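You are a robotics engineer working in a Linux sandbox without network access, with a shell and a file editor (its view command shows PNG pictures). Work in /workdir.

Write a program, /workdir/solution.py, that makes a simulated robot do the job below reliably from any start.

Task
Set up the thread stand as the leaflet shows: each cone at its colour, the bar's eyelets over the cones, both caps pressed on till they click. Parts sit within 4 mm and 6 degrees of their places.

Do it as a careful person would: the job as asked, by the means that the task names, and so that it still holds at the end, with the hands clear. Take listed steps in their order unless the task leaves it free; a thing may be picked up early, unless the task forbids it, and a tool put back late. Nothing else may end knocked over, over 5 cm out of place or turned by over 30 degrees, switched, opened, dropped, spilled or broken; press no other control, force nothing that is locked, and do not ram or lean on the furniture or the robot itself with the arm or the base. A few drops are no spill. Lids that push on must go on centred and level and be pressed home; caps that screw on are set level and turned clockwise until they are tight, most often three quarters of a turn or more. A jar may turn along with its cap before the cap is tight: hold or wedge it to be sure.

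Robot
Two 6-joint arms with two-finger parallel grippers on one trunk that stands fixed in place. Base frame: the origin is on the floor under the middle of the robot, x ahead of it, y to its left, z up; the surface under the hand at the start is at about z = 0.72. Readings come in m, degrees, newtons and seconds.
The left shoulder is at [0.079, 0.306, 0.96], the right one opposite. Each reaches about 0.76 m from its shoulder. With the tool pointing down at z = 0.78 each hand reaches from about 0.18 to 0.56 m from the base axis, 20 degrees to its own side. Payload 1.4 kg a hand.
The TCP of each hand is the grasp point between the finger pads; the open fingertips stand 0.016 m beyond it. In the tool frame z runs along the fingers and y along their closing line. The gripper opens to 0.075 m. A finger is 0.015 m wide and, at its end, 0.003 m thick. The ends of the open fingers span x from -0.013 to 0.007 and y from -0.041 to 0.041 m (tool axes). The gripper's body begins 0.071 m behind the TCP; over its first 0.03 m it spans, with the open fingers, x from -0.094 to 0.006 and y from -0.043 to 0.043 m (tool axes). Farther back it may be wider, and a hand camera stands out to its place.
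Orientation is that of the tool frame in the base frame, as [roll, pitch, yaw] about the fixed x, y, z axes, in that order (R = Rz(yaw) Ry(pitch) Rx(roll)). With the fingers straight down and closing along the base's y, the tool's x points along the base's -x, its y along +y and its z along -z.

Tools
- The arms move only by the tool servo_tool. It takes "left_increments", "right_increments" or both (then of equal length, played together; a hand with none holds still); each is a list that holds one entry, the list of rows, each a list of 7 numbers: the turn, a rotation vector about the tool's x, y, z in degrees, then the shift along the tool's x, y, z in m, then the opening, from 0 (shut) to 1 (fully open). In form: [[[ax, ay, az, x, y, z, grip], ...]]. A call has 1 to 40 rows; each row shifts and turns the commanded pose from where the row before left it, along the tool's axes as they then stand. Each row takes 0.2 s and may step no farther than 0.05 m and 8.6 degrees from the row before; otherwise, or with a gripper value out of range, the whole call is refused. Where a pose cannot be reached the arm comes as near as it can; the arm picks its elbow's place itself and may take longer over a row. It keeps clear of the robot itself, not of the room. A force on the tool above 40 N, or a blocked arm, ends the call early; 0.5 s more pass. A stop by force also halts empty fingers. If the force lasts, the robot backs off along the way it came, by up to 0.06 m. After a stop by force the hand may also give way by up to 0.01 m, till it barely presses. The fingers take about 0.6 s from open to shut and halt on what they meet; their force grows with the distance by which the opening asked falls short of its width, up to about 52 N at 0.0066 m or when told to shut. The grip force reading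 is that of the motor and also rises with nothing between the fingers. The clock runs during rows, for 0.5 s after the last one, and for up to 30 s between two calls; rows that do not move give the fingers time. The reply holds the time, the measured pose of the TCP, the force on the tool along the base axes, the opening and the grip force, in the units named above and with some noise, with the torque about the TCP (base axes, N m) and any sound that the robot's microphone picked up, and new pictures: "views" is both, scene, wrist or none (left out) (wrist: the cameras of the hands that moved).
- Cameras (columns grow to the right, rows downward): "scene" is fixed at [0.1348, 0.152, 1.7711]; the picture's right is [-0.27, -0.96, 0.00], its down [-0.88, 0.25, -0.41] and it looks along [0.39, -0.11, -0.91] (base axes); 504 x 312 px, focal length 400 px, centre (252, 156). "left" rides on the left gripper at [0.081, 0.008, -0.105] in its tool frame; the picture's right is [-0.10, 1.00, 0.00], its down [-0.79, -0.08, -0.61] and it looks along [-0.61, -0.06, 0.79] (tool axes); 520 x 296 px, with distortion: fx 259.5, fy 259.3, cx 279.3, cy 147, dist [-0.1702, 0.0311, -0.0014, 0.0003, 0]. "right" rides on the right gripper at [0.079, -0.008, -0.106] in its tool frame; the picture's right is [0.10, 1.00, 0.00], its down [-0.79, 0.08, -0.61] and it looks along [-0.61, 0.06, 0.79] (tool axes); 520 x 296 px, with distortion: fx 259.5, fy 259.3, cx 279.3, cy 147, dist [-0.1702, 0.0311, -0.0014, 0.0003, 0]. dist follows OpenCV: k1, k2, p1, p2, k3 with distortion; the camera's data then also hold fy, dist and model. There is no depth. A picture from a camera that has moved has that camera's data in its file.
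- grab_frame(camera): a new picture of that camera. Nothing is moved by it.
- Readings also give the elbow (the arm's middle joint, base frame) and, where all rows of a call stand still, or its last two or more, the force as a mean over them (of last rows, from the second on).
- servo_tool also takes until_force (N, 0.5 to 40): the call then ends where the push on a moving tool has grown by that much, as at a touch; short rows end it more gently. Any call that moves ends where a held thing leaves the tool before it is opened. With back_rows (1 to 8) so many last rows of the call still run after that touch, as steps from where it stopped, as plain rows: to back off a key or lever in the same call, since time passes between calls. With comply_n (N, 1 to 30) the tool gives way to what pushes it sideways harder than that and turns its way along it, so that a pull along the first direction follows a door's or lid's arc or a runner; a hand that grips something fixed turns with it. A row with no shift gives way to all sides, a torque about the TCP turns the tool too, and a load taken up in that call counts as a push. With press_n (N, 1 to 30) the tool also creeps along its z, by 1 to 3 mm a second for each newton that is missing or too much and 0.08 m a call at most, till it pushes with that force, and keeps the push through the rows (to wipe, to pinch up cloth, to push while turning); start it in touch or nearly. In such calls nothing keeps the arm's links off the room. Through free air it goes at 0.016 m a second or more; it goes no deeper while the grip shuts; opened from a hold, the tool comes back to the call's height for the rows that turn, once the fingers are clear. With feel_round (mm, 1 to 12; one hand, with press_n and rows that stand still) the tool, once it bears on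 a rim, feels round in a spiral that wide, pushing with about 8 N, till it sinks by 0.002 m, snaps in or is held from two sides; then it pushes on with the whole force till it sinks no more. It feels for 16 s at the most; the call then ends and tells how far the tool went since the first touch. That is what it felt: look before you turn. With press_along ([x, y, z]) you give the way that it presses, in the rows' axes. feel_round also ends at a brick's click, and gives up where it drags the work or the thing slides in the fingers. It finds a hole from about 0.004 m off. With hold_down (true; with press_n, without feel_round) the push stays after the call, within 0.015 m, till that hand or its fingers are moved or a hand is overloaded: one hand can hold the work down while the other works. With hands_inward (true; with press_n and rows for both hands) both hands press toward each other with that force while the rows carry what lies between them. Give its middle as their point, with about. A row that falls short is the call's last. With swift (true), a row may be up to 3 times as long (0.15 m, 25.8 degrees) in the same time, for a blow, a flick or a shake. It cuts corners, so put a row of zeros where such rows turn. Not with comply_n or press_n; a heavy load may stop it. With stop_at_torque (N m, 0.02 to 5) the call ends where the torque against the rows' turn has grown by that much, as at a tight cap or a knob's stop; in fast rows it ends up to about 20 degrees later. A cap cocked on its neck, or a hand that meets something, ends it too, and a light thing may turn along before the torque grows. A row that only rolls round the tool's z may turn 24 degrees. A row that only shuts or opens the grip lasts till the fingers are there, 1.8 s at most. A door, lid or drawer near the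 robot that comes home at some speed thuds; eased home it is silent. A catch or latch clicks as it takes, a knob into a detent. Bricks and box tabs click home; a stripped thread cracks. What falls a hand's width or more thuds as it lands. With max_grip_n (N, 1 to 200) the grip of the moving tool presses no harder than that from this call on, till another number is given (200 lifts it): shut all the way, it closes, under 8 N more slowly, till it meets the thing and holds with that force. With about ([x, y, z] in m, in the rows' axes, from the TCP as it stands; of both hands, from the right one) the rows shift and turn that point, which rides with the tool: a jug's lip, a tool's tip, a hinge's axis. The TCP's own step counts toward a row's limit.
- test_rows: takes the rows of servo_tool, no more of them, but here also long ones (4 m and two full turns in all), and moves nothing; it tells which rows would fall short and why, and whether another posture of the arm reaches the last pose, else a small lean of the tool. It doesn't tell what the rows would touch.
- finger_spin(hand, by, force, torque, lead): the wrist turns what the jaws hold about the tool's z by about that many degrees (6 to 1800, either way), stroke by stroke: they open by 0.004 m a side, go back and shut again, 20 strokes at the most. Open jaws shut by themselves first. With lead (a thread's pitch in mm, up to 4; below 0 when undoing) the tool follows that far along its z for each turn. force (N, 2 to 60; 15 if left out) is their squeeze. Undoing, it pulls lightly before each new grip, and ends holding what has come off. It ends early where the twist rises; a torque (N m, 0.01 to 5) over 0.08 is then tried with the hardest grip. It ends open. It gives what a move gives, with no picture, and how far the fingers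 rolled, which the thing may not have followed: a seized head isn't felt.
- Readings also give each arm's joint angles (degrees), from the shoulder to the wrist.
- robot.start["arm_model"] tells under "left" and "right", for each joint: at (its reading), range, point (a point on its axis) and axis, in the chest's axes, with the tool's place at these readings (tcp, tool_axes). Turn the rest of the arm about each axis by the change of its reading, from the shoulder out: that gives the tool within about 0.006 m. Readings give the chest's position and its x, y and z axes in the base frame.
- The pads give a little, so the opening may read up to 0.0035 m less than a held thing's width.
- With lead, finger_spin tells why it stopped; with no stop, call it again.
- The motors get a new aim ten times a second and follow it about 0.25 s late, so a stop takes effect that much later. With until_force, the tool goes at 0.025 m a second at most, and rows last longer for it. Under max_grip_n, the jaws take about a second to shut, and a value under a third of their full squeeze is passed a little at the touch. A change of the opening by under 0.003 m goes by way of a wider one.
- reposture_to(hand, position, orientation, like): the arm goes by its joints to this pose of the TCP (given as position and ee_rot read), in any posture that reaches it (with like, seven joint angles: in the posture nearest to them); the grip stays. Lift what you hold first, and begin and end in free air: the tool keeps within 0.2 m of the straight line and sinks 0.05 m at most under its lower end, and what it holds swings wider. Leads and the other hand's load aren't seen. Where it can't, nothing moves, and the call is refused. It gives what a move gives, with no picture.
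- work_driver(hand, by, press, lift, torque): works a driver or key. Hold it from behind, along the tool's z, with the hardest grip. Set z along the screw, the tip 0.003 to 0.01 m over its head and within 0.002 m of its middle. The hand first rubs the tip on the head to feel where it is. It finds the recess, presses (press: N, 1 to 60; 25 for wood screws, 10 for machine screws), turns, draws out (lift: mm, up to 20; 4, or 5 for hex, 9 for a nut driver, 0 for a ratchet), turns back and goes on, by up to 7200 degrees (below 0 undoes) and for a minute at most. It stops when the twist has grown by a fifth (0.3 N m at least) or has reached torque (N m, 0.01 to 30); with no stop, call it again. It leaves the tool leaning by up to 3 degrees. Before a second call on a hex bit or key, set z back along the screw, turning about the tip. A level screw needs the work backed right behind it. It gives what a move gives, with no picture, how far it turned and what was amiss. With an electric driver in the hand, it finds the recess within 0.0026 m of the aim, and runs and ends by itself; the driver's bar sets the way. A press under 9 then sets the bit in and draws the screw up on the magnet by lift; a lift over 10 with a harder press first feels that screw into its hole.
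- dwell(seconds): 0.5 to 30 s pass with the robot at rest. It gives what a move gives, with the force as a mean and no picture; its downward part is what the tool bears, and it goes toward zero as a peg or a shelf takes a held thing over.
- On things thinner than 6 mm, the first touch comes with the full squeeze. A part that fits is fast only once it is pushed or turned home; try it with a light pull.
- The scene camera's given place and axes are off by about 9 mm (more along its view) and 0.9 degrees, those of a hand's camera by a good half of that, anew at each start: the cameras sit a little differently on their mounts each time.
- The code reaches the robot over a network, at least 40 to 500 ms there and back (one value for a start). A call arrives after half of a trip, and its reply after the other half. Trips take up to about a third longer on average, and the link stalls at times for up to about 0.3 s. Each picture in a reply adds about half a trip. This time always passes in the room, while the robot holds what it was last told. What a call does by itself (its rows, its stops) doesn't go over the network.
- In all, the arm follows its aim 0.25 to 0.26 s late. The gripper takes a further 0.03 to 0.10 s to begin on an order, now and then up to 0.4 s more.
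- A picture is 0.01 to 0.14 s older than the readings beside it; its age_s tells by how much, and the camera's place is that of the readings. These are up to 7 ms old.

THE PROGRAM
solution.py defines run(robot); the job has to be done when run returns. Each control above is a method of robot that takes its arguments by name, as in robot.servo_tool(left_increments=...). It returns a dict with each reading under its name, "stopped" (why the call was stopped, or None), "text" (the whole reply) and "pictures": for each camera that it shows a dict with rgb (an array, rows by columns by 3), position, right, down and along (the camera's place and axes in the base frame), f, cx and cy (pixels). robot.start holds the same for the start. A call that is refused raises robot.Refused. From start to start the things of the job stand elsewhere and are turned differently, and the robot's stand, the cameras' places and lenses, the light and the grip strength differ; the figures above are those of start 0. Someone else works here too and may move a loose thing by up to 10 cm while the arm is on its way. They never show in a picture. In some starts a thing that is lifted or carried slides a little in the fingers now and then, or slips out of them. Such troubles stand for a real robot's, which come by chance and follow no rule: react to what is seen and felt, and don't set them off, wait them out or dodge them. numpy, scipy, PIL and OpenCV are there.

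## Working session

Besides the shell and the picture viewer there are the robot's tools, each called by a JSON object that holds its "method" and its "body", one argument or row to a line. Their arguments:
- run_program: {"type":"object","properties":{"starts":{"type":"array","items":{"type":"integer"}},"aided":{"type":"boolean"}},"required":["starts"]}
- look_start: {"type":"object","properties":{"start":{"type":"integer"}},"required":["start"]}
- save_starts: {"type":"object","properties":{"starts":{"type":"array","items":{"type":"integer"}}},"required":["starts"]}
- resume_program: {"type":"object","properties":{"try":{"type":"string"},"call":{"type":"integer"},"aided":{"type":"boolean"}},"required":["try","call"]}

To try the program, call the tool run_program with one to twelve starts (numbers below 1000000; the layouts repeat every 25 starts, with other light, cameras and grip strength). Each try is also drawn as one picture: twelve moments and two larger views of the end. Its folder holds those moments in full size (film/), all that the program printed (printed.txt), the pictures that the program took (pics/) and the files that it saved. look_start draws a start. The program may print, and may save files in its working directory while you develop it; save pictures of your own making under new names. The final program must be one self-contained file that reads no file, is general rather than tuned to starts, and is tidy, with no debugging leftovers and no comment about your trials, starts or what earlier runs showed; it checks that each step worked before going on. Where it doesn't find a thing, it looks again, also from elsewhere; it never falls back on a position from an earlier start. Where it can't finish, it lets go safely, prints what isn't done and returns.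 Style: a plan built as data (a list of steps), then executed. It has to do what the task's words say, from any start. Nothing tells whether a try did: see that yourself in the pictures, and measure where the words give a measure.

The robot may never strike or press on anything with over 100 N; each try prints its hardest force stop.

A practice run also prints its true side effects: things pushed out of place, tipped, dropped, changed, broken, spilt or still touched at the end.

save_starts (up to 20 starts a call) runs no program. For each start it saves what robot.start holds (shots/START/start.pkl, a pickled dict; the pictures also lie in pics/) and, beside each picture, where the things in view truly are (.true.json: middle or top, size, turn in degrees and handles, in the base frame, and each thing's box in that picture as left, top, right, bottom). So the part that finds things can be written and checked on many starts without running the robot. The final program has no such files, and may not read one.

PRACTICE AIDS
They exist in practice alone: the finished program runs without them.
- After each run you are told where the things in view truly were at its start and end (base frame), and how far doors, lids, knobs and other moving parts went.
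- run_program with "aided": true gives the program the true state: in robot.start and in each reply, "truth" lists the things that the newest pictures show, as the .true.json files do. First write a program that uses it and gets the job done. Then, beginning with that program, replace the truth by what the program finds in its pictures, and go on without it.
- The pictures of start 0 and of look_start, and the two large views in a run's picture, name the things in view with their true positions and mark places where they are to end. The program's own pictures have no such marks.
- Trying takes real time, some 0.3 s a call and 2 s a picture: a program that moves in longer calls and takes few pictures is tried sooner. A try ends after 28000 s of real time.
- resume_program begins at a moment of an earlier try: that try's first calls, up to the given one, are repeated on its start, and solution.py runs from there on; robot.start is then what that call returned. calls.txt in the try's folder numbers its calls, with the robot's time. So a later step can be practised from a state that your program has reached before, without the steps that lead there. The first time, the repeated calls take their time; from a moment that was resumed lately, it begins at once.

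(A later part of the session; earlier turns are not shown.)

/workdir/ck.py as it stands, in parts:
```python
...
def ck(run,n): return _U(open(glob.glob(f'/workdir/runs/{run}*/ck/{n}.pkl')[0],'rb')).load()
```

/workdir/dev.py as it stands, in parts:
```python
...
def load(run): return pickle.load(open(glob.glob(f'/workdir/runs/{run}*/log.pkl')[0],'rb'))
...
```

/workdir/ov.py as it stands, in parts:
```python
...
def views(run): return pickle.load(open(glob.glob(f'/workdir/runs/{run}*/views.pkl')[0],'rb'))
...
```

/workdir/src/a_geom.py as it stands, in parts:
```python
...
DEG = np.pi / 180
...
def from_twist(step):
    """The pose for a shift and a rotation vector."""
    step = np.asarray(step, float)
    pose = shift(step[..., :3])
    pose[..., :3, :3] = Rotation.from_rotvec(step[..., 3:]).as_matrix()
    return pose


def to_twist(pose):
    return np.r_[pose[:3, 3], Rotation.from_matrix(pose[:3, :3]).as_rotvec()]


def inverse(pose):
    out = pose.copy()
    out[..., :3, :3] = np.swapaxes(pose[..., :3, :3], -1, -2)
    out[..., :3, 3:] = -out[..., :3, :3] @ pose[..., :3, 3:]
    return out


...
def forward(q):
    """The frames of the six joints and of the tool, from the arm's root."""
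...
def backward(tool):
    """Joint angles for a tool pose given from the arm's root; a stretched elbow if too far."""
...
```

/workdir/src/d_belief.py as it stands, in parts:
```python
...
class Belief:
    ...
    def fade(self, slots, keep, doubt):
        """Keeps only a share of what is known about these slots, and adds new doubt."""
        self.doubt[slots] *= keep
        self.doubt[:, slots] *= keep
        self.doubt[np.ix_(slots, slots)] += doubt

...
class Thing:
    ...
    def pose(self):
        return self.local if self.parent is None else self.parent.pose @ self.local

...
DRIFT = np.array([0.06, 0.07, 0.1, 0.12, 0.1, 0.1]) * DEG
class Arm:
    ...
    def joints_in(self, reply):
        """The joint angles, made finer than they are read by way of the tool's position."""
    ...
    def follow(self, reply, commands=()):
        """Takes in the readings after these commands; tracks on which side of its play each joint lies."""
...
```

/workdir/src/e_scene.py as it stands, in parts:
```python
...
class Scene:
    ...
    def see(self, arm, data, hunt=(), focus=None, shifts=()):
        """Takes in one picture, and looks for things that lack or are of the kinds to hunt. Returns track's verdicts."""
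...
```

```bash
cd /workdir; cat src/h_job.py
```

```text
# ---------------------------------------------------------------- the job

# A step brings a part to its seat. Heights in mm, over what carries the part: of the seat, and of the tip or rim
# that the part has to pass. It is aimed to within so many mm.
Step = namedtuple('Step', 'part index height tip within')

PLAN = [
    [Step('pad', i, PLATE, SPINDLE_TOP, 1.8) for i in range(4)],
    [Step('holder', i, PLATE + PAD, SPINDLE_TOP, 1.5) for i in range(4)],
    [Step('cone', i, PLATE + PAD, SPINDLE_TOP, 3.0) for i in (3, 2, 1, 0)],
    [Step('mast', i, PLATE, SOCKET_TOP, 1.0) for i in (0, 1)],
    [Step('bar', 0, SHOULDER, MAST_TOP, 1.8)],
    [Step('cap', i, SHOULDER + BAR, MAST_TOP, 1.4) for i in (0, 1)],
]

# Where the hands go to look round: x, y, z, azimuth and tilt.
VIEWS = {
    'right': [(0.36, -0.13, 0.97, 30, 0), (0.40, -0.04, 0.93, 25, 5), (0.46, -0.30, 0.92, 0, 10),
              (0.33, -0.33, 0.94, -25, 0), (0.33, -0.29, 0.97, 0, -5)],
    'left': [(0.36, 0.15, 0.99, -25, 0), (0.42, 0.15, 0.98, 25, 25), (0.42, 0.30, 0.99, 5, 20),
             (0.30, 0.33, 0.98, 20, 5), (0.31, 0.29, 1.02, 0, 0)],
}
MORE_VIEWS = {
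    'right': [(0.52, -0.36, 0.90, -12, 25), (0.52, -0.28, 0.90, 8, 25), (0.40, -0.37, 0.90, 12, 0),
              (0.27, -0.2, 0.92, 0, -10), (0.30, -0.02, 0.95, 15, -10)],
    'left': [(0.48, 0.33, 0.98, -10, 20), (0.27, 0.2, 0.98, 0, -10), (0.38, 0.36, 0.98, -20, 0)],
}
HOVER = 5 * MM
PRESSES = (8, 12, 16, 20, 25)
ASIDES = [np.zeros(3)] * 3 + [(1 + 0.25 * i) * MM * turn(Z, 2.4 * i)[:3, X] for i in range(7)]
SLIDES = ((2.5, 4), (7, 12), (16, 30))
MOST_MOVES = 24


class Stuck(Exception):
    """The job can't be finished."""


def view_pose(view):
    return shift(view[:3]) @ pointing(view[3] * DEG, view[4] * DEG)


def entry(step):
    return (step.tip - step.height) * MM


def play_in_hand(grip, mm, degrees):
    """A doubt about a part's pose, given along and about the grip's own level axes."""
    carry = adjoint(shift(np.array(grip.point) * MM) @ turn(Z, (grip.azimuth or 0) * DEG))
    return carry @ spread(mm, degrees * np.array([1, 1, grip.azimuth is not None])) @ carry.T


def gripping(arm, grip):
    return max(grip.width - 7, 0.15 * grip.width) < arm.opening / MM < grip.width + 5


class Job:
    def __init__(self, robot):
        self.scene = Scene(robot.start)
        self.mover = Mover(robot, self.scene)
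        self.seated = {}
        self.sought = set()
        self.origin = None
        self.trim = np.zeros(3)

    def say(self, *words):
        pass

    def checkpoint(self):
        pass

    # -------- looking round

    def park(self, arm):
        if norm(place_of(arm.pose) - place_of(arm.rest[6])) > 0.08:
            self.mover.travel(arm, arm.rest[6], snap=False)

    def tour(self, views, enough=lambda: False, hunt=()):
        for arm in self.scene.arms:
            for view in views[arm.side]:
                if enough():
                    return
                with contextlib.suppress(Mishap):
                    self.park(self.scene.other(arm))
                    self.mover.travel(arm, view_pose(view), WIDEST)
                    self.mover.look(arm, hunt=hunt)
                    self.say('view', view, self.scene.lacking())

    def survey(self):
        self.tour(VIEWS, hunt=WANTED)
        self.tour(MORE_VIEWS, lambda: not self.scene.lacking(), WANTED)
        if self.scene.base is None:
            raise Stuck('the stand is not in sight')

    def look_at(self, points, side, distance, **interests):
        """Looks at the points from about so far, and from about so many degrees aside of the nearer arm."""
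        for arm in sorted(self.scene.arms, key=lambda arm: norm(place_of(arm.root) - points.mean(0))):
            facing = bearing(points.mean(0) - place_of(arm.root)) + side * DEG
            with contextlib.suppress(Mishap):
                self.park(self.scene.other(arm))
                pose = viewpoint(self.scene, arm, points, lambda azimuth, dip, away:
                                 np.cos(dip - 55 * DEG) * (1.5 + np.cos(azimuth - facing)) / (abs(away - distance) + 0.25))
                if pose is not None:
                    self.mover.travel(arm, pose, WIDEST)
                    self.say('look at', points.mean(0), arm.side, side, place_of(arm.camera.pose))
                    return self.mover.look(arm, **interests)
        return {}

    def seek(self, kind):
        """Looks for a missing part: round the place where it was last, then everywhere."""
        scene, lead = self.scene, self.scene.leads.pop(kind, None)

        def found():
            for thing in scene.loose(kind):
                if thing.sightings < 2 and kind in scene.astray:
                    self.study(thing)
            return kind not in scene.lacking()

        self.say('seek', kind, lead)
        for side, distance in ((0, 0.3), (60, 0.25), (-60, 0.25)) if lead is not None else ():
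            if not found():
                self.look_at(circle((*lead[:2], TABLE + 0.02), 0.05), side, distance)
        for views in (VIEWS, MORE_VIEWS):
            self.tour(views, found)
        self.say('found', found(), [(t.middle, lean(t.pose) / DEG, t.sightings) for t in scene.loose(kind)])
        scene.leads.pop(kind, None)

    def study(self, thing):
        """Finds a part anew from close by, which tells better how it lies, and looks from another side too."""
        points = apply(thing.pose, thing.shape.probes[0][1])
        self.scene.remove(thing)
        for side in (-30, 40):
            self.look_at(points, side, 0.15 + thing.shape.size)

    # -------- seats

    def kind_for(self, step):
        return self.scene.label_cones()[step.index] if step.part == 'cone' else step.part

    def carrier(self, step):
        """The thing that the part rides on, and the part's pose on it."""
        masts = [self.seated.get(('mast', i)) for i in range(2)]
        if step.part == 'cap':
            return masts[step.index], shift(step.height * MM * UP)
        if step.part == 'bar':
            a, b = (apply(inverse(self.scene.base.pose) @ mast.pose, step.tip * MM * UP) for mast in masts)
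            return self.scene.base, shift((a + b) / 2 - entry(step) * UP) @ turn(Z, bearing(a - b) - np.pi / 2)
        x, y = (SOCKET_X, SOCKETS[step.index]) if step.part == 'mast' else (0, SPINDLES[step.index])
        return self.scene.base, shift(np.array([x, y, step.height]) * MM)

    def seat(self, step):
        carrier, local = self.carrier(step)
        return carrier.pose @ local

    def offsets(self, step, thing):
        """Where the part's openings are, from the tips that they have to meet."""
        holes = np.array([(0, y, 0) for y in (SOCKETS if step.part == 'bar' else (0,))]) * MM
        return apply(thing.pose, holes) - apply(self.seat(step), holes + entry(step) * UP)

    def sits(self, step, thing):
        off = self.offsets(step, thing) + entry(step) * UP
        return norm(off, axis=1).max() < 3.5 * MM and lean(thing.pose) < 5 * DEG

    def tool_for(self, arm, step, offset):
        """The tool's pose that holds the part upright, at this offset from the tips."""
        seat, thing = self.seat(step), arm.held
        goal = shift(apply(seat, entry(step) * UP) + offset)
        return goal @ turn(Z, heading(seat if step.part == 'bar' else thing.pose)) @ inverse(thing.local)

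    # -------- taking and leaving

    def sight(self, arm, thing):
        """Looks at a part that is about to be taken; it may have been moved meanwhile."""
        shifts = [on_table(thing.shape, thing.pose, mm) for mm in (4, 12)]
        verdict = self.mover.look(arm, focus=thing, shifts=shifts).get(thing)
        if verdict is False:
            self.scene.lose(thing)
            self.mover.look(arm)
        if thing not in self.scene.things:
            raise Mishap(f'the {thing.kind} is not where it was')

    def reach_for(self, move):
        """Brings the open fingers round the part."""
        arm, thing, grip = move.arm, move.thing, move.grip
        self.park(self.scene.other(arm))
        over = backed_off(thing.pose @ move.hold)
        top = apply(thing.pose, thing.shape.hull)[:, 2].max()
        higher = raised(over, np.clip(top + 0.035 - place_of(over)[2], 0, 0.03))
        self.mover.travel(arm, higher if arm.joints_for(higher)[1] > 0 and thing.kind != 'mast' else over, gape(grip))
        self.sight(arm, thing)
        trim = np.zeros(3)
        for attempt in range(6):
            goal = shift(trim) @ thing.pose @ move.hold
            way = [backed_off(goal, 0.015), goal] if attempt else [goal]
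            q, room = arm.joints_for(blended(arm.pose, thing.pose @ move.hold, np.linspace(0.2, 1, 5)))
            if room.min() < -6 * DEG or self.scene.clearance(arm, q, gape(grip), [thing]).min() < -4 * MM:
                raise Mishap(f'the way to the {thing.kind} is not free')
            self.mover.glide(arm, *way, free=thing.kind != 'pad', snap=True)
            self.sight(arm, thing)
            off = place_of(arm.pose) - place_of(thing.pose @ move.hold)
            self.say('grasp off', off / MM)
            if norm(off[:2]) < (2.8 + 0.3 * attempt) * MM and -grip.leeway[0] < off[2] / MM < grip.leeway[1] + 0.2 * attempt:
                return
            trim = np.clip(trim - 0.6 * off, -8 * MM, 8 * MM)
        if norm(off) > 6 * MM:
            raise Mishap(f'the fingers did not get round the {thing.kind}')

    def pick(self, move):
        arm, thing, grip, belief = move.arm, move.thing, move.grip, self.scene.belief
        belief.spin(thing, heading(inverse(thing.pose) @ move.pick))
        thing.tries += 1
        self.reach_for(move)
        self.mover.set_grip(arm, 0, max_grip_n=grip.force)
        self.say('opening', arm.opening / MM)
        if not gripping(arm, grip):
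            belief.loosen(thing, on_table(thing.shape, thing.pose, 4))
            raise Mishap(f'the fingers missed the {thing.kind}')
        self.origin = thing.pose
        self.centre(arm, thing, grip)
        belief.attach(thing, arm)
        belief.loosen(thing, play_in_hand(grip, 0.3, 0.6))
        arm.held, arm.hold = thing, grip

    def centre(self, arm, thing, grip):
        """The closing fingers have drawn the part to their middle."""
        belief = self.scene.belief
        point = np.array(grip.point) * MM
        turns = np.array([2, 0.3, 2]) if lies(thing.pose) or grip.azimuth is not None else np.array([1, 0.3, 2])
        belief.loosen(thing, play_in_hand(grip, np.array([0.6, 3, 0.1]), turns))
        local = inverse(arm.pose) @ thing.pose
        across = local[1, :3]
        slope = np.r_[across, np.cross(point, across)]
        belief.absorb(arm, thing, shift((0, -apply(local, point)[1], 0)) @ local, np.outer(slope, slope) / (0.5 * MM) ** 2)

    def lift(self, arm):
        height = lift_height(self.scene, arm.held)
        if height:
            self.mover.glide(arm, raised(arm.pose, height))
        if not gripping(arm, arm.hold):
            raise Mishap(f'the {arm.held.kind} has slipped')

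    def check_hold(self, arm):
        """Looks at the part in the hand, which may have slid or dropped out."""
        thing = arm.held
        slight, *slides = [play_in_hand(arm.hold, mm * np.array([0.8, 0.1, 1]), degrees * np.array([0.2, 1, 0.2]))
                           for mm, degrees in ((0.15, 0.2), *SLIDES)]
        self.scene.belief.loosen(thing, slight)
        before = thing.local
        verdict = self.mover.look(arm, focus=thing, shifts=slides).get(thing)
        self.say('held', verdict, to_twist(inverse(before) @ thing.local) * UNITS)
        if verdict is False or not gripping(arm, arm.hold):
            raise Mishap(f'the {thing.kind} has slipped')

    def let_go(self, arm, parent):
        self.scene.belief.attach(arm.held, parent)
        arm.held = None
        self.mover.set_grip(arm, arm.opening + 0.012)
        self.mover.glide(arm, backed_off(arm.pose, 0.035), snap=True)

    def lower(self, arm, goal):
        """Takes the held part down to a pose, or as far as it goes."""
        thing = arm.held
        for _ in range(3):
            before = thing.middle[2]
            self.mover.glide(arm, goal @ inverse(thing.local))
            left = thing.middle[2] - apply(goal, thing.shape.middle)[2]
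            self.say('lower', (place_of(thing.pose) - place_of(goal)) / MM)
            if left < 3 * MM or before - thing.middle[2] < 0.5 * MM:
                return

    def put_down(self, arm, spot, check=True):
        """Sets the held part down."""
        thing = arm.held
        self.lift(arm)
        self.mover.travel(arm, raised(spot, 0.04 if thing.kind == 'mast' else 0.025) @ inverse(thing.local))
        if check:
            self.check_hold(arm)
        self.lower(arm, raised(spot, -MM))
        self.let_go(arm, None)
        pose = shift((thing.middle - apply(spot, thing.shape.middle)) * (1, 1, 0)) @ spot
        self.scene.belief.reset(thing, None, pose, on_table(thing.shape, pose, 2.5))
        thing.tries = 0
        self.sight(arm, thing)

    # -------- fitting a part

    def post_watch(self, arm, step):
        """Sends the other hand to where its camera sees the held part's lower end from the side."""
        other, mouth = self.scene.other(arm), apply(self.seat(step), entry(step) * UP)
        points = np.concatenate([circle(mouth + height * UP, 0.015) for height in (-0.012, 0.002)])
        facing = heading(arm.held.pose)
        pose = viewpoint(self.scene, other, points, lambda azimuth, dip, away:
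                         (0.3 + np.abs(np.sin(azimuth - facing))) * np.sqrt(np.cos(dip)) / (away + 0.1))
        if pose is not None:
            with contextlib.suppress(Mishap):
                self.mover.travel(other, pose, WIDEST)
                self.say('watch', place_of(pose), norm(place_of(other.camera.pose) - mouth), self.offsets(step, arm.held)[0] / MM)
                self.mover.look(other)
                self.say('watched', self.offsets(step, arm.held)[0] / MM)
                return other
        return None

    def aim(self, arm, step, aside, watch):
        """Holds the part just over the tips, and aside of them as told."""
        for attempt in range(5):
            goal = self.tool_for(arm, step, aside + self.trim + HOVER * UP)
            low = self.offsets(step, arm.held)[:, 2].min() < HOVER + 6 * MM
            self.mover.glide(arm, *[raised(goal, 10 * MM)] * int(low), goal, pace=4 * MM, free=True)
            if watch:
                self.mover.look(watch)
            off = self.offsets(step, arm.held) - aside - HOVER * UP
            self.trim = np.clip(self.trim - 0.5 * off.mean(0), -8 * MM, 8 * MM)
            self.say('aim', off[0] / MM, '%.1f deg' % (lean(arm.held.pose) / DEG))
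            if norm(off[:, :2], axis=1).max() < (step.within + 0.2 * attempt) * MM and off[:, 2].max() < 4 * MM:
                return

    def engage(self, arm, step, aside):
        """Goes down over the tips. True if the part has gone on."""
        reach = min(10 * MM, entry(step))
        for _ in range(2):
            self.mover.glide(arm, self.tool_for(arm, step, aside + self.trim - reach * UP), pace=2.5 * MM, snap=True)
            self.check_hold(arm)
            off = self.offsets(step, arm.held)
            self.say('engage', off[0] / MM)
            if self.mover.clicked or off[:, 2].max() < -0.55 * reach:
                return norm(off[:, :2], axis=1).max() < 7 * MM or self.mover.clicked
            if norm(off[:, :2], axis=1).max() > 5 * MM:
                break
        return False

    def press(self, arm, forces, home):
        """Presses the held part down, harder each time, till it is home."""
        if not home():
            for force in forces:
                self.mover.bear(arm, place_of(arm.held.pose), force)
                self.say('press', force, place_of(arm.held.pose) / MM, self.mover.reply[arm.side + '_wrist_force'])
                if home():
                    break
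            self.mover.bear(arm, place_of(arm.held.pose), 0)
        if not home():
            raise Mishap(f'the {arm.held.kind} does not go home')

    def thread_on(self, arm, step):
        """Carries the held part over its seat, and takes it down onto it."""
        thing, watch = arm.held, None
        self.lift(arm)
        (cost,), (put,) = rate_seat(self.scene, arm, arm.hold, inverse(thing.local)[None], self.seat(step), entry(step))
        if not np.isfinite(cost):
            raise Mishap(f'the {thing.kind} lies badly in the hand')
        self.mover.travel(arm, raised(put, entry(step) + 0.018) @ inverse(thing.local))
        self.check_hold(arm)
        self.trim = np.zeros(3)
        for attempt, aside in enumerate(ASIDES):
            if attempt == 2:
                watch = self.post_watch(arm, step)
            self.aim(arm, step, aside, watch)
            if self.engage(arm, step, aside):
                break
        else:
            raise Mishap(f'the {thing.kind} does not go on')
        if not self.mover.clicked:
            self.lower(arm, self.tool_for(arm, step, -(entry(step) + MM) * UP) @ thing.local)
        if step.part == 'cap':
            self.press(arm, PRESSES, lambda: self.mover.clicked)
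        else:
            self.press(arm, PRESSES[:2], lambda: self.offsets(step, thing)[:, 2].max() + entry(step) < 4 * MM)

    def fit(self, arm, step):
        """Seats the held part, lets go and looks whether it sits."""
        thing, scene = arm.held, self.scene
        carrier, local = self.carrier(step)
        scene.nooks[thing.kind] = [(carrier, local)]
        for tries_left in (2, 1, 0):
            try:
                self.thread_on(arm, step)
                break
            except Mishap as mishap:
                self.say('mishap in fit:', mishap)
                if self.mover.clicked:
                    break
                if not tries_left or not gripping(arm, arm.hold):
                    raise
        self.let_go(arm, carrier)
        local = local if step.part == 'bar' else local @ turn(Z, heading(thing.local))
        scene.belief.reset(thing, carrier, local, spread(np.array([0.5, 0.5, 2]), np.array([0.7, 0.7, 0.3 * (step.part == 'bar')])))
        if self.mover.clicked:
            self.accept(step, thing)
        interests = dict(focus=thing, shifts=[spread(np.array([1, 1, 10]), np.array([2, 2, 0]))])
        verdict = self.mover.look(arm, **interests).get(thing)
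        for side in (40, -40):
            if not verdict and thing in scene.loose():
                verdict = self.look_at(apply(thing.pose, thing.shape.probes[0][1]), side, 0.2, **interests).get(thing)
        self.say('seated', verdict, to_twist(inverse(local) @ thing.local) * UNITS)

    def accept(self, step, thing):
        thing.seat, self.seated[step.part, step.index] = step, thing
        self.scene.nooks.pop(thing.kind, None)
        self.mover.clicked = False

    # -------- the plan

    def free_hands(self):
        """After a mishap: a part that is still held goes back to where it was, and the hands open and draw back."""
        for arm in self.scene.arms:
            with contextlib.suppress(Mishap):
                if arm.held is not None and gripping(arm, arm.hold):
                    self.put_down(arm, self.origin, check=False)
            if arm.held is not None:
                self.scene.astray.add(arm.held.kind)
                self.scene.lose(arm.held)
                arm.held = None
            with contextlib.suppress(Mishap):
                if arm.grip == 0:
                    self.mover.set_grip(arm, arm.opening + 0.012)
                    self.mover.glide(arm, backed_off(arm.pose, 0.035), snap=True)
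                    self.mover.look(arm)

    def open_steps(self, stage):
        """The steps of the stage that aren't done; a cap is done only by its click."""
        for step in stage:
            for thing in self.scene.loose(self.kind_for(step)):
                if (step.part, step.index) not in self.seated and step.part != 'cap' and self.sits(step, thing):
                    self.accept(step, thing)
        return [step for step in stage if (step.part, step.index) not in self.seated]

    def choose(self, steps):
        """The first step for which there is a fair move, else the one with the cheapest."""
        options = []
        for relayed, step in itertools.product((False, True), steps):
            things = self.scene.loose(self.kind_for(step))
            if things:
                options.append((best_move(self.scene, things, self.seat(step), entry(step), relayed), step))
                if options[-1][0].cost < FAIR_COST + relayed:
                    break
        return min(options, key=lambda option: option[0].cost, default=(None, None))

    def advance(self, steps):
        """Makes one move toward one of the steps, or looks for a part that is missing."""
        scene = self.scene
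        missed = [kind for kind in scene.lacking() if kind in scene.leads]
        if missed:
            return self.seek(missed[0])
        move, step = self.choose(steps)
        if move is None or move.thing is None:
            kind = self.kind_for(steps[0])
            if kind in self.sought:
                raise Stuck(f'no {kind} is in sight and in reach')
            self.sought.add(kind)
            scene.astray.add(kind)
            for thing in scene.loose(kind):
                scene.lose(thing)
            return self.seek(kind)
        self.say('==', step[:2], 'direct' if move.spot is None else ('relay', place_of(move.spot), lean(move.spot) / DEG), move.arm.side, move.grip.point, 'cost %.2f' % move.cost, 'tilt %.0f' % (np.arccos(-move.hold[2, 2]) / DEG), place_of(move.thing.pose), 'lean %.0f' % (lean(move.thing.pose) / DEG))
        self.pick(move)
        self.sought.clear()
        self.mover.clicked = False
        return self.fit(move.arm, step) if move.spot is None else self.put_down(move.arm, move.spot)

    def do_stage(self, stage):
        for _ in range(MOST_MOVES):
            steps = self.open_steps(stage)
            if not steps:
                return
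            self.checkpoint()
            try:
                self.advance(steps)
            except Mishap as mishap:
                self.say('MISHAP', mishap)
                self.free_hands()
        if self.open_steps(stage):
            raise Stuck(f'the {stage[0].part} step failed again and again')

    def work(self):
        try:
            if self.scene.base is None:
                self.survey()
            for stage in PLAN:
                self.do_stage(stage)
        except Stuck as reason:
            undone = [f'{step.part} {step.index + 1}' for stage in PLAN for step in stage if step[:2] not in self.seated]
            print(f'Stopped, as {reason}. Not done: {", ".join(undone)}.')
        for arm in self.scene.arms:
            with contextlib.suppress(Mishap):
                self.park(arm)


UNITS = np.array([1e3] * 3 + [1 / DEG] * 3)


def run(robot):
    Job(robot).work()
```

```bash
cd /workdir; cat harness.py sm.py dev.py t12.py ov.py rl.py ck.py sub.py x1.py
```

```text
# ======== development harness (not part of the final program)
import pickle, os, sys, time, traceback, glob
np.set_printoptions(suppress=True, linewidth=170, precision=2)
class _Log:
    def __init__(s, robot): s.r = robot; s.start = robot.start; s.Refused = robot.Refused; s.log = [('start', {}, robot.start)]
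    def __getattr__(s, n):
        f = getattr(s.r, n)
        def g(**k):
            try: r = f(**k)
            except s.Refused as e: _say(None, 'REFUSED', n, e); raise
            s.log.append((n, k, r))
            if r.get('stopped'): _say(None, 'STOPPED', r['stopped'])
            for l in r['text'].split('\n'):
                if any(w in l.lower() for w in ('sound', 'click', 'thud', 'heard', 'fell short', 'microphone')): _say(None, 'TEXT', l)
            return r
        return g
class _P(pickle.Pickler):
    def persistent_id(s, o):
        if isinstance(o, _Log): return 'robot'
        if isinstance(o, type) and o.__name__ in globals() and globals()[o.__name__] is o: return 'class ' + o.__name__
class _U(pickle.Unpickler):
    def persistent_load(s, i): return _G['robot'] if i == 'robot' else globals()[i[6:]]
_G = dict(base=0, views=[], notes=[])
def _n(): return _G['base'] + len(_G['robot'].log) - 1
def _say(self, *w): print(_n(), *w, file=_G['out'], flush=True)
def _checkpoint(self):
    os.makedirs('ck', exist_ok=True); r = self.mover.reply; self.mover.reply = {k: v for k, v in r.items() if k != 'pictures'}
    with open('ck/%d.pkl' % _n(), 'wb') as f: _P(f).dump(self)
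    _say(None, 'CHECKPOINT t=%.0f real=%.0f' % (r['time'], time.time() - _G['t0']))
_see = Scene.see
def _see2(self, arm, data, *a, **k):
    _G['notes'] = []; v = _see(self, arm, data, *a, **k)
    _G['views'].append(dict(n=_n(), side=arm.side, data=data, camera=arm.camera.pose.copy(), mount=arm.camera.local.copy(), opening=arm.opening, notes=_G['notes'],
        things=[(t.kind, t.pose.copy(), v.get(t), isinstance(t.parent, Arm), t.seat is not None) for t in self.things]))
    bad = [n for n in _G['notes'] if n[3] >= 0 and n[5] in [id(t) for t, x in v.items() if x is False]]
    if bad: _say(None, '   misses', [n[:5] for n in bad])
    return v
Scene.see = _see2; Job.say = _say; Job.checkpoint = _checkpoint
Scene.note = lambda s, t, f, b, sh: _G['notes'].append((t.kind, round(float(f.score), 2), f.count, round(float(b), 1), round(sh, 2), id(t)))
def _patch(job):
    for a in job.scene.arms:
        if not hasattr(a, 'rest'): a.rest = a.true_frames(REST * (np.sign(a.root[1, 3]), 1, 1, 1, 1, 1))
def run(robot):
    robot = _G['robot'] = _Log(robot); _G['out'] = open('out.txt', 'w'); _G['t0'] = time.time()
    try:
        if RESUME:
            _G['base'] = RESUME[1]; job = _U(open('/workdir/runs/%s/ck/%d.pkl' % RESUME, 'rb')).load()
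            _patch(job)
        else: job = Job(robot)
        job.work()
    except BaseException as e:
        traceback.print_exc(file=_G['out']); print('ENDED BY', repr(e)[:200])
    finally:
        pickle.dump([(n, k, {a: b for a, b in r.items() if a != 'pictures' or i == 0}) for i, (n, k, r) in enumerate(robot.log)], open('log.pkl', 'wb'))
        pickle.dump(_G['views'], open('views.pkl', 'wb')); _say(None, 'END real=%.0f' % (time.time() - _G['t0'])); _G['out'].close()
# sm.py RUN... : short summary of out.txt
import sys,glob,re
for a in sys.argv[1:]:
  for d in sorted(glob.glob(f'/workdir/runs/{a}*')):
    L=open(d+'/out.txt').read().split('\n'); print('#####',d.split('/')[-1],L[-2]); cur=None; out=[]
    for l in L:
        w=l.split(' ',2)
        if len(w)<2: continue
        k=w[1]
        if k=='==':
            m=re.match(r"(\d+) == \('(\w+)', (\d)\) (\S+).* (right|left) (\(.*\)) cost (\S+) tilt (\d+)",l)
            out.append(f"\n{m[1]} {m[2]}{m[3]} {m[5][0]} {'' if m[4]=='direct' else 'RELAY '}c{m[7]} t{m[8]} "+(l[l.index('lean'):]+' ' if not l.endswith(('lean 0','lean 1')) else ''))
        elif k in('grasp','aim','engage','lower','press'): out.append(k[0])
        elif k=='held':
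            v=[float(x) for x in re.findall(r'-?\d+\.?\d*(?:e-?\d+)?',l.split('[')[1])]
            if 'True' not in l or max(map(abs,v))>1.5: out.append(' {'+l+'} ')
        elif k=='seated':
            v=[float(x) for x in re.findall(r'-?\d+\.?\d*(?:e-?\d+)?',l.split('[')[1])]
            if 'True' not in l or max(map(abs,v))>1.6: out.append(' {'+l+'} ')
        elif k in('CHECKPOINT','opening','view','END'): pass
        elif 'snap' in l: out.append('*')
        else: out.append(' {'+l[:200]+'} ')
    s=''.join(out).split('\n'); print(' | '.join(x for x in s if x))
import glob,pickle,json,sys,os,time
for _f in sorted(glob.glob('/workdir/src/[a-y]_*.py')): exec(compile(open(_f).read(),_f,'exec'))
np.set_printoptions(suppress=True,linewidth=170,precision=2)
from lv import sheet
U=np.array([1e3]*3+[1/DEG]*3)
def load(run): return pickle.load(open(glob.glob(f'/workdir/runs/{run}*/log.pkl')[0],'rb'))
def draw(pic,items,s=2,crop=None,text=''):
    im=cv2.resize(pic.rgb.astype(np.uint8)[...,::-1],None,fx=s,fy=s,interpolation=cv2.INTER_CUBIC)
    for shape,T,*o in items:
        col=o[1] if len(o)>1 else (0,255,0)
        for u in pic.outline(shape,T,o[0] if o else ())[1]: cv2.circle(im,tuple(np.round(((u+.5)*s-.5)*8).astype(int)),6,col,-1,cv2.LINE_AA,3)
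    if crop is not None:
        x0,y0,x1,y1=[int(max(0,c*s)) for c in crop]; im=im[y0:y1,x0:x1]
    im=np.ascontiguousarray(im[::-1,::-1]); cv2.putText(im,text,(3,14),0,0.5,(0,255,255),1); return im
exec(open("dev.py").read())
def surveyed(run):
    L=load(run); R=type('R',(),{'start':L[0][2]}); J=Job(R); S=J.scene; A={a.side:a for a in S.arms}
    for i in [4,5,3,1,2,6,10,11,9,7,8,12]:
        r=L[i][2]; h=list(r['pictures'])[0]; a=A[h]; a.q=a.joints_in(L[i-1][2]); a.follow(r); S.see(a,r['pictures'][h],hunt=WANTED)
    for a in S.arms: a.q=REST*(np.sign(a.root[1,3]),1,1,1,1,1); a.refresh()
    return J
def tilt_of(m): return TILTS[np.abs(hold_for(m.grip,TILTS)-m.hold).sum((1,2)).argmin()]/DEG
def plan_all(J,stages=PLAN):
    S=J.scene
    for stage in stages:
        n=0
        while steps:=[s for s in stage if (s.part,s.index) not in J.seated]:
            t0=time.time(); m,step=J.choose(steps); n+=1
            if m is None or m.thing is None or n>9:
                print('  FAIL',steps[0][:2],[place_of(t.pose) for t in S.loose(J.kind_for(steps[0]))],end=';'); step=steps[0]; direct=True; t=(S.loose(J.kind_for(step)) or [S.add(J.kind_for(step),None,np.eye(4),spread(0,0))])[0]
            else:
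                direct=m.spot is None; t=m.thing
                print(' ',step.part,step.index,'' if direct else 'RELAY',m.arm.side[0],GRIPS[t.kind].index(m.grip) or '','c%.2f t%.0f %.0fs'%(m.cost,tilt_of(m),time.time()-t0),'' if direct else (place_of(m.spot),round(lean(m.spot)/DEG)),end=';')
            if direct: t.parent,t.local=J.carrier(step); t.seat=step; J.seated[step.part,step.index]=t
            else: t.parent,t.local=None,m.spot
        print()
if __name__=='__main__':
  for run in sys.argv[1:]:
    t0=time.time(); J=surveyed(run); S=J.scene
    print(run,place_of(S.base.pose),'%.0fs'%(time.time()-t0),'lack',S.lacking(),'n',len(S.things),'astray',S.astray,S.leads.keys())
    pickle.dump([(t.kind,t.pose) for t in S.things],open(f'/tmp/sv_{run}.pkl','wb'))
    plan_all(J)
# ov.py RUN scale cols n[@x0,y0,x1,y1] ... : pictures with the believed outlines (green ok, red miss, blue unknown)
exec(open("/workdir/dev.py").read())
def views(run): return pickle.load(open(glob.glob(f'/workdir/runs/{run}*/views.pkl')[0],'rb'))
def vpic(v):
    p=Picture(v['data']); p.mask_gripper(inverse(v['mount']),v['opening']); back=inverse(v['camera'])
    T=[(SHAPES[k],back@P,1.5*MM) for k,P,*_ in v['things']]
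    return p,[(k,T[i][1],[t for j,t in enumerate(T) if j!=i],ok,held,seat) for i,(k,P,ok,held,seat) in enumerate(v['things']) if k not in FIXTURES]
if __name__=='__main__':
    V=views(sys.argv[1]); ims=[]
    for a in sys.argv[4:]:
        n,*c=a.split('@'); v=[v for v in V if v['n']<=int(n)][-1]; p,I=vpic(v); crop=None
        if c: x0,y0,x1,y1=map(int,c[0].split(',')); crop=(520-x1,296-y1,520-x0,296-y0)
        ims.append(draw(p,[(SHAPES[k],T,bl,{True:(0,255,0),False:(0,0,255),None:(255,128,0)}[ok]) for k,T,bl,ok,*_ in I],float(sys.argv[2]),crop,f"{v['n']} {v['side']}"))
    sheet(ims,int(sys.argv[3]))
# rl.py RUN n... : readings of calls
import pickle,sys,glob,numpy as np
L=pickle.load(open(glob.glob(f'/workdir/runs/{sys.argv[1]}*/log.pkl')[0],'rb'))
first=int(open(glob.glob(f'/workdir/runs/{sys.argv[1]}*/out.txt')[0]).read().strip().split('\n')[-1].split()[0])-len(L)+1
known=('time','left_','right_','chest','left joints','right joints')
for a in sys.argv[2:]:
    lo,*hi=a.split('-')
    for i in range(int(lo),int((hi or [lo])[0])+1):
        n,k,r=L[i-first]; s=[x[:-11] for x in k if x.endswith('_increments')][0]
        print(i,'t=%.1f'%r['time'],s,len(k[s+'_increments'][0]),'rows',{x:y for x,y in k.items() if 'incr' not in x},r[s+'_position'],r[s+'_joint angles'],'F',r.get(s+'_mean force',r[s+'_wrist_force']),'op',r[s+'_opening'],r[s+'_gripper_force'],[l for l in r['text'].split('\n') if not l.startswith(known)])
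exec(open("/workdir/dev.py").read())
class _U(pickle.Unpickler):
    def persistent_load(s, i): return None if i == 'robot' else globals()[i[6:]]
def ck(run,n): return _U(open(glob.glob(f'/workdir/runs/{run}*/ck/{n}.pkl')[0],'rb')).load()
def sub(f,a,b):
    s=open('/workdir/src/'+f).read(); assert s.count(a)==1,(f,a,s.count(a)); open('/workdir/src/'+f,'w').write(s.replace(a,b))

def _work(self):
    m=self.mover; robot=m.robot
    def tour(arm,tag):
        lags=[]
        for view in VIEWS[arm.side]+VIEWS[arm.side][-2::-1]:
            arm.lead=np.array([-FRICTION,FRICTION])
            m.travel(arm,view_pose(view),snap=False)
            lags.append(arm.command-arm.q)
        lags=np.array(lags)/DEG
        print(tag,arm.side,'mean lag',lags.mean(0),'mid',(lags.max(0)+lags.min(0))/2)
    for arm in self.scene.arms:
        tour(arm,'plain')
        for k in range(2):
            q0=arm.q.copy(); m.anchor(arm); print(m.reply['time'],[l for l in m.reply['text'].split('\n') if not l.startswith(('left_','right_','chest','time'))])
            arm.follow(m.reply); print('moved',(arm.q-q0)/DEG); arm.command=q0
            tour(arm,'anchored')
        print(m.play(arm,[arm.q+np.array([0,0.2,-0.2,0,0,0])],until_force=0.5))
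        tour(arm,'after stop')
        q0=arm.q.copy(); m.anchor(arm); arm.follow(m.reply); arm.command=q0
        tour(arm,'anchored')
        m.travel(arm,arm.rest[6],snap=False)
Job.work=_work
```

```bash
cd /workdir; sed -n 1,200p runs/016_start38/out.txt | cut -c1-230 | sed -n 40,150p
```

```text
44 held True [ 0.    0.05  0.03  0.12 -0.16  0.01]
44 engage [  0.13  -0.39 -10.71]
45 lower [0.1  0.92 1.81]
47 seated True [-0.02  0.2   0.11 -0.09 -0.08  0.  ]
47 CHECKPOINT t=164 real=162
47 == ('pad', 2) direct right (0, 0, 7.8) cost 0.30 tilt 30 [ 0.61 -0.3   0.72] lean 0
49 grasp off [-1.17 -0.27  0.65]
50 opening 48.599999999999994
52 held True [ 0.62  0.02  0.4  -0.39 -0.02  0.01]
53 aim [-2.49 -0.14 -4.78] 0.7 deg
54 aim [2.03 0.85 5.11] 0.2 deg
55 aim [-2.98 -3.7  -5.1 ] 1.1 deg
56 aim [ 0.01  3.4  -0.69] 0.5 deg
57 aim [-2.08  0.36 -5.27] 0.9 deg
58 held True [-0.09  0.02  0.1  -0.04  0.02  0.  ]
58 engage [-0.29 -0.85 -7.52]
59 lower [-0.38  0.86  2.05]
61 seated True [-0.04  0.31 -0.07  0.05 -0.07 -0.  ]
61 CHECKPOINT t=208 real=205
61 == ('pad', 3) direct right (0, 0, 7.8) cost 0.27 tilt 30 [ 0.46 -0.39  0.72] lean 0
63    misses [('holder', 0.75, 95, 1.9, 1.0), ('holder', 0.83, 95, 1.0, 1.0)]
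63 grasp off [2.01 5.96 3.69]
64    misses [('holder', 0.77, 95, 1.2, 1.0), ('holder', 0.81, 95, 0.7, 1.0)]
64 grasp off [-3.03  6.38  0.55]
65 grasp off [-4.04  6.26  0.52]
66 grasp off [-3.89  6.98  0.79]
67 grasp off [-3.65  7.27  0.74]
68 grasp off [-4.02  6.61  0.47]
68 MISHAP the fingers did not get round the pad
68 CHECKPOINT t=237 real=234
68 == ('pad', 3) direct right (0, 0, 7.8) cost 0.85 tilt 35 [ 0.46 -0.4   0.72] lean 0
69    misses [('holder', 0.34, 96, 0.9, 1.0), ('holder', 0.43, 64, 0.6, 1.0)]
70    misses [('holder', 0.44, 41, 0.6, 0.57)]
70 grasp off [2.92 3.55 2.95]
71 grasp off [-3.83  3.95  0.49]
72 grasp off [-2.91  2.98  0.27]
73 grasp off [-3.34  4.12  0.59]
74 grasp off [-3.91  3.35  0.33]
75 grasp off [-3.    4.18  0.61]
76 opening 49.0
78    misses [('holder', 0.43, 51, 2.2, 0.92)]
78 held True [ 2.33  0.22  1.9  -3.89 -2.37  0.11]
79 aim [ 0.21 -0.67 -0.8 ] 0.1 deg
80 held True [-0.42 -0.3   0.39 -1.04  0.17  0.02]
80 engage [-0.89  0.64 -8.72]
81 lower [-0.25  0.27  4.63]
82 lower [0.66 1.25 5.2 ]
83 press 8 [542.26 -47.26 735.85] [4.9, 2.9, 9.4]
84 mishap in fit: the pad does not go home
85 mishap in fit: the pad lies badly in the hand
85 mishap in fit: the pad lies badly in the hand
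85 MISHAP the pad lies badly in the hand
87 lower [0.89 3.81 5.03]
88 lower [1.21 3.56 4.89]
90    misses [('holder', 0.79, 96, 0.7, 1.0), ('holder', 0.44, 62, 0.3, 1.0)]
90 CHECKPOINT t=301 real=311
90 == ('pad', 3) direct right (0, 0, 7.8) cost 0.27 tilt 25 [ 0.46 -0.39  0.72] lean 0
91    misses [('holder', 0.28, 96, 0.6, 1.0), ('holder', 0.37, 57, 0.3, 0.83)]
92    misses [('holder', 0.49, 43, 0.4, 0.66)]
92 grasp off [2.44 5.61 4.48]
93    misses [('holder', 0.47, 36, 0.4, 0.55)]
93 grasp off [-0.53  6.96  0.09]
94 grasp off [-3.62  7.69  0.24]
95 grasp off [-3.31  8.63  0.33]
96 grasp off [-2.97  9.03  0.49]
97 grasp off [-2.52  9.46  0.49]
97 MISHAP the fingers did not get round the pad
97 CHECKPOINT t=326 real=337
97 == ('pad', 3) direct right (0, 0, 7.8) cost 0.73 tilt 25 [ 0.46 -0.39  0.72] lean 0
99 grasp off [2.87 2.11 1.68]
100 grasp off [-0.88  2.01  0.36]
101 opening 48.4
103    misses [('holder', 0.37, 36, 1.8, 0.68)]
103 held True [ 0.59  0.02  0.45 -0.29 -0.23  0.02]
104 aim [ 1.05 -0.89  0.75] 0.2 deg
105    misses [('holder', 0.3, 33, 1.8, 0.73)]
105 held True [-0.04  0.01  0.1   0.02 -0.   -0.01]
105 engage [ 0.09 -0.04 -6.75]
106 lower [-0.98  1.19  1.18]
108 seated True [-0.2   0.48 -0.45 -0.04  0.21 -0.  ]
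108 CHECKPOINT t=358 real=380
108 == ('holder', 0) direct left (0, 0, 17) cost 0.50 tilt 35 [ 0.45 -0.17  0.72] lean 0
110    misses [('holder', 0.77, 95, 0.5, 1.0)]
111    misses [('holder', 0.44, 33, 0.6, 0.68)]
111 grasp off [-0.28 -0.91  1.81]
112 opening 26.1
114 held True [ 0.36  0.13  0.03  0.2   0.11 -0.01]
115 aim [-2.14  0.46 -3.03] 0.6 deg
116 aim [ 0.74  1.83 -1.39] 0.6 deg
117 aim [-2.09 -2.28  0.87] 0.4 deg
118 aim [ 0.44 -0.79  0.39] 0.5 deg
119 held True [ 0.22 -0.03 -0.07 -0.03 -0.01 -0.  ]
119 engage [ -0.24   0.2  -10.37]
120 lower [-0.46 -0.97  0.21]
122 seated True [-0.11 -0.63 -0.84  0.24  0.27 -0.  ]
122 CHECKPOINT t=408 real=432
122 == ('holder', 1) direct right (0, 0, 17) cost 0.13 tilt 40 [ 0.6  -0.22  0.72] lean 0
124    misses [('holder', 0.38, 39, 0.7, 0.7)]
125 grasp off [0.58 0.41 0.25]
126 opening 25.2
128 held True [-0.43  0.45 -0.09  0.62  0.24 -0.04]
129 aim [-2.29 -1.33 -7.25] 0.7 deg
130 aim [0.14 1.36 4.09] 0.3 deg
131 aim [ 0.59 -2.48 -2.83] 0.5 deg
132 aim [-0.62  4.62  5.73] 0.4 deg
133 aim [-0.63 -3.42 -5.45] 0.8 deg
134 held True [-0.05  0.04  0.03  0.21  0.18 -0.02]
134 engage [ 0.34  1.12 -4.09]
135 held True [-0.02  0.03  0.    0.1   0.16  0.  ]
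135 engage [ 0.06  0.59 -5.18]
136 aim [ 0.73 -1.72 -2.47] 0.7 deg
```

```bash
cd /workdir; cat > t20.py <<'EOF'
exec(open("/workdir/ck.py").read())
run,n0,n1=sys.argv[1],int(sys.argv[2]),int(sys.argv[3])
J=ck(run,n0); L=load(run); A={a.side:a for a in J.scene.arms}
cmd={s:forward(a.command)[6] for s,a in A.items()}
for i in range(n0+1,n1+1):
    n,k,r=L[i]; s=[x[:-11] for x in k if x.endswith('_increments')][0]; a=A[s]; P=[]
    for row in k[s+'_increments'][0]:
        cmd[s]=cmd[s]@from_twist(np.r_[row[3:6],np.radians(row[:3])]); P.append(backward(cmd[s]))
    P=np.array(P); q=a.joints_in(r)
    print(i,s[0],len(P),'q',q/DEG,'dq',(q-a.q)/DEG,'lag',(P[-1]-q)/DEG,'last dcmd',(P[-1]-P[max(0,len(P)-8)])/DEG)
    a.q=q
EOF
python t20.py 016_start38 47 68
```

```text
48 r 25 q [ 1.   50.56 64.84 32.18  1.21  0.05] dq [-36.65 -10.71  11.61  14.3   13.4   15.86] lag [-0.31  0.83 -0.12 -0.02  0.62  0.65] last dcmd [-8.08  2.25 -0.58  1.62  2.99  3.59]
49 r 12 q [ 1.43 58.64 61.65 27.19  1.49  0.43] dq [ 0.43  8.08 -3.19 -4.98  0.28  0.38] lag [ 0.08  1.16 -0.81 -0.76  0.28  0.37] last dcmd [ 0.16  4.89 -2.33 -2.71 -0.04  0.05]
50 r 2 q [ 1.38 58.69 61.46 26.8   1.49  0.72] dq [-0.05  0.06 -0.19 -0.4   0.01  0.29] lag [ 0.14  1.1  -0.62 -0.36  0.27  0.08] last dcmd [-0.  0.  0. -0.  0. -0.]
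51 r 9 q [ 1.32 55.64 60.56 31.2   1.47  0.7 ] dq [-0.05 -3.05 -0.89  4.41 -0.02 -0.02] lag [ 0.05 -1.34 -0.51  0.28  0.23 -0.01] last dcmd [-0.12 -2.95 -0.72  3.67 -0.06 -0.1 ]
52 r 22 q [34.21 62.   30.87 54.33 -3.78 -7.02] dq [ 32.88   6.36 -29.69  23.13  -5.25  -7.72] lag [ 0.09  0.51  0.03 -0.1  -0.42 -0.42] last dcmd [ 9.24  3.27 -7.08  3.66 -1.37 -2.15]
53 r 7 q [33.72 62.46 33.76 51.37 -4.12 -7.27] dq [-0.49  0.46  2.88 -2.96 -0.34 -0.24] lag [-0.43  0.39  0.56 -0.81 -0.61 -0.31] last dcmd [-0.53  0.57  2.66 -2.9  -0.33 -0.12]
54 r 13 q [33.45 62.41 31.86 52.51 -4.49 -7.58] dq [-0.26 -0.05 -1.9   1.15 -0.37 -0.31] lag [-0.15  0.79  1.19 -1.12 -0.3  -0.07] last dcmd [ 0.24  2.04  2.58 -2.87  0.11  0.2 ]
55 r 10 q [33.8  62.32 33.93 51.88 -3.99 -7.62] dq [ 0.35 -0.09  2.08 -0.64  0.5  -0.04] lag [ 0.05  0.57  0.61 -1.32  0.37 -0.2 ] last dcmd [ 0.06  2.    1.65 -2.87  0.02  0.2 ]
56 r 13 q [34.16 63.61 30.62 53.16 -4.2  -7.01] dq [ 0.36  1.29 -3.32  1.28 -0.22  0.61] lag [-0.04  0.08  1.48 -1.28 -0.58  0.18] last dcmd [ 0.01  0.29  2.56 -2.89  0.12  0.02]
57 r 12 q [33.65 63.18 32.36 52.3  -4.47 -7.63] dq [-0.5  -0.42  1.74 -0.85 -0.26 -0.61] lag [-0.27  0.09  0.49 -0.73 -0.33 -0.11] last dcmd [ 0.23  1.95  2.74 -2.94  0.11  0.18]
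58 r 6 q [33.48 63.51 33.49 50.74 -4.56 -8.02] dq [-0.18  0.32  1.13 -1.57 -0.09 -0.39] lag [-0.44  0.62  0.49 -1.26 -0.61 -0.34] last dcmd [-0.3   0.61  0.98 -1.89 -0.1  -0.28]
59 r 14 q [33.95 67.49 39.56 40.03 -4.6  -7.64] dq [  0.47   3.99   6.07 -10.71  -0.04   0.39] lag [ 0.11  0.85  1.08 -1.63 -0.61  0.32] last dcmd [ 0.17  2.18  2.11 -4.61 -0.02  0.08]
60 r 2 q [33.92 67.49 39.61 39.65 -4.69 -7.68] dq [-0.03  0.    0.05 -0.38 -0.09 -0.05] lag [ 0.13  0.85  1.03 -1.25 -0.52  0.36] last dcmd [0. 0. 0. 0. 0. 0.]
61 r 9 q [33.42 61.96 43.78 41.54 -5.01 -7.89] dq [-0.5  -5.53  4.17  1.89 -0.32 -0.21] lag [-0.29 -1.34  0.48  0.6  -0.37 -0.46] last dcmd [-0.36 -5.02  3.12  1.92 -0.08 -0.25]
62 r 26 q [-11.58  24.33 111.25  11.17   1.29   0.28] dq [-45.   -37.64  67.47 -30.37   6.3    8.17] lag [-0.58 -0.8   0.62 -0.59  0.84  0.76] last dcmd [-8.98 -3.4  10.72 -7.3   1.27  1.67]
63 r 12 q [-11.4   34.77 109.64   2.5    1.1    0.46] dq [ 0.18 10.45 -1.6  -8.68 -0.19  0.17] lag [-1.14  1.56 -0.84 -0.52  1.44  0.78] last dcmd [-0.26  6.42 -1.44 -4.65  0.11  0.12]
64 r 11 q [-12.22  35.07 109.75   3.27  -1.17  -1.66] dq [-0.82  0.3   0.1   0.77 -2.26 -2.12] lag [-1.41  1.71 -0.72 -1.77  1.48  0.55] last dcmd [-0.14  4.78 -1.81 -3.17 -0.02 -0.12]
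65 r 11 q [-12.4   35.16 109.35   4.08  -1.22  -1.7 ] dq [-0.17  0.09 -0.39  0.81 -0.05 -0.04] lag [-1.79  2.1  -1.33 -2.25  2.91  1.  ] last dcmd [-0.11  4.78 -0.88 -3.19  0.12 -0.06]
66 r 11 q [-12.37  35.34 108.58   5.31  -1.29  -1.51] dq [ 0.03  0.19 -0.78  1.23 -0.07  0.19] lag [-1.9   2.37 -1.4  -3.17  3.02  0.95] last dcmd [-0.1   4.79 -0.93 -3.21  0.13 -0.06]
67 r 12 q [-12.23  35.51 108.12   5.95  -1.    -1.22] dq [ 0.13  0.17 -0.45  0.64  0.28  0.29] lag [-1.96  2.63 -1.63 -3.55  2.78  0.67] last dcmd [-0.07  4.84 -0.92 -3.06  0.07 -0.11]
68 r 12 q [-12.3   35.66 107.82   6.41  -1.02  -1.81] dq [-0.07  0.15 -0.3   0.46 -0.02 -0.59] lag [-1.81  2.88 -1.94 -4.12  2.84  0.1 ] last dcmd [-0.07  4.84 -0.94 -2.29  0.04 -0.01]
```

```bash
cd /workdir; cat > t21.py <<'EOF'
exec(open("/workdir/ck.py").read())
import copy
run,n0,n1=sys.argv[1],int(sys.argv[2]),int(sys.argv[3])
J=ck(run,n0); L=load(run); S=J.scene; A={a.side:a for a in S.arms}
V={v['n']:v for v in pickle.load(open(glob.glob(f'/workdir/runs/{run}*/views.pkl')[0],'rb'))}
cmd={s:forward(a.command)[6] for s,a in A.items()}
for i in range(n0+1,n1+1):
    n,k,r=L[i]; s=[x[:-11] for x in k if x.endswith('_increments')][0]; a=A[s]; P=[]
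    for row in k[s+'_increments'][0]:
        cmd[s]=cmd[s]@from_twist(np.r_[row[3:6],np.radians(row[:3])]); P.append(backward(cmd[s]))
    a.follow(r,P)
    if i in V and i==n0+1: S.see(a,V[i]['data'])
    elif i in V:
        S2=copy.deepcopy(S); a2=[b for b in S2.arms if b.side==s][0]; before=a2.pose.copy()
        S2.belief.fade(a2.slots[24:30],1,np.diag(DRIFT**2)*25)
        v=S2.see(a2,V[i]['data'])
        print(i,'lag',(P[-1]-a.q)/DEG,'shift',to_twist(inverse(before)@a2.pose)*U,'drift',(a2.errors[24:30]-a.errors[24:30])/DEG,[(t.kind,x) for t,x in v.items() if x is not None])
print('sag',a.errors[12:18]/DEG,'play',a.errors[18:24]/DEG)
EOF
python t21.py 016_start38 61 68; python ov.py 016_start38 1.4 2 62 63 65 68
```

```text
63 lag [-1.14  1.56 -0.84 -0.52  1.44  0.78] shift [-0.57  3.29 -0.44 -0.38 -0.03 -0.35] drift [ 0.39 -0.08 -0.07  0.11 -0.18 -0.01] [('pad', True), ('holder', True), ('holder', True), ('holder', True)]
64 lag [-1.41  1.71 -0.72 -1.77  1.48  0.55] shift [-0.45  3.58 -0.51 -0.43  0.   -0.34] drift [ 0.41 -0.12 -0.03  0.15 -0.23  0.02] [('pad', True), ('holder', True), ('holder', True)]
65 lag [-1.79  2.1  -1.33 -2.25  2.91  1.  ] shift [ 0.01  4.52 -0.86 -0.51  0.08 -0.48] drift [ 0.54 -0.18  0.03  0.23 -0.25 -0.  ] [('pad', True), ('holder', True), ('holder', True)]
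66 lag [-1.9   2.37 -1.4  -3.17  3.02  0.95] shift [ 0.2   4.57 -0.94 -0.47  0.06 -0.44] drift [ 0.56 -0.21  0.09  0.16 -0.22  0.05] [('pad', True), ('holder', True), ('holder', True)]
67 lag [-1.96  2.63 -1.63 -3.55  2.78  0.67] shift [ 0.17  4.51 -1.07 -0.51  0.09 -0.42] drift [ 0.52 -0.22  0.06  0.24 -0.28  0.05] [('pad', True), ('holder', True), ('holder', True)]
68 lag [-1.81  2.88 -1.94 -4.12  2.84  0.1 ] shift [ 0.28  4.64 -1.37 -0.51  0.12 -0.41] drift [ 0.55 -0.28  0.1   0.29 -0.26  0.08] [('pad', True), ('holder', True), ('holder', True)]
sag [0.   0.06 0.03 0.35 0.   0.  ] play [-0.17 -0.01 -0.01 -0.03 -0.09 -0.05]
```

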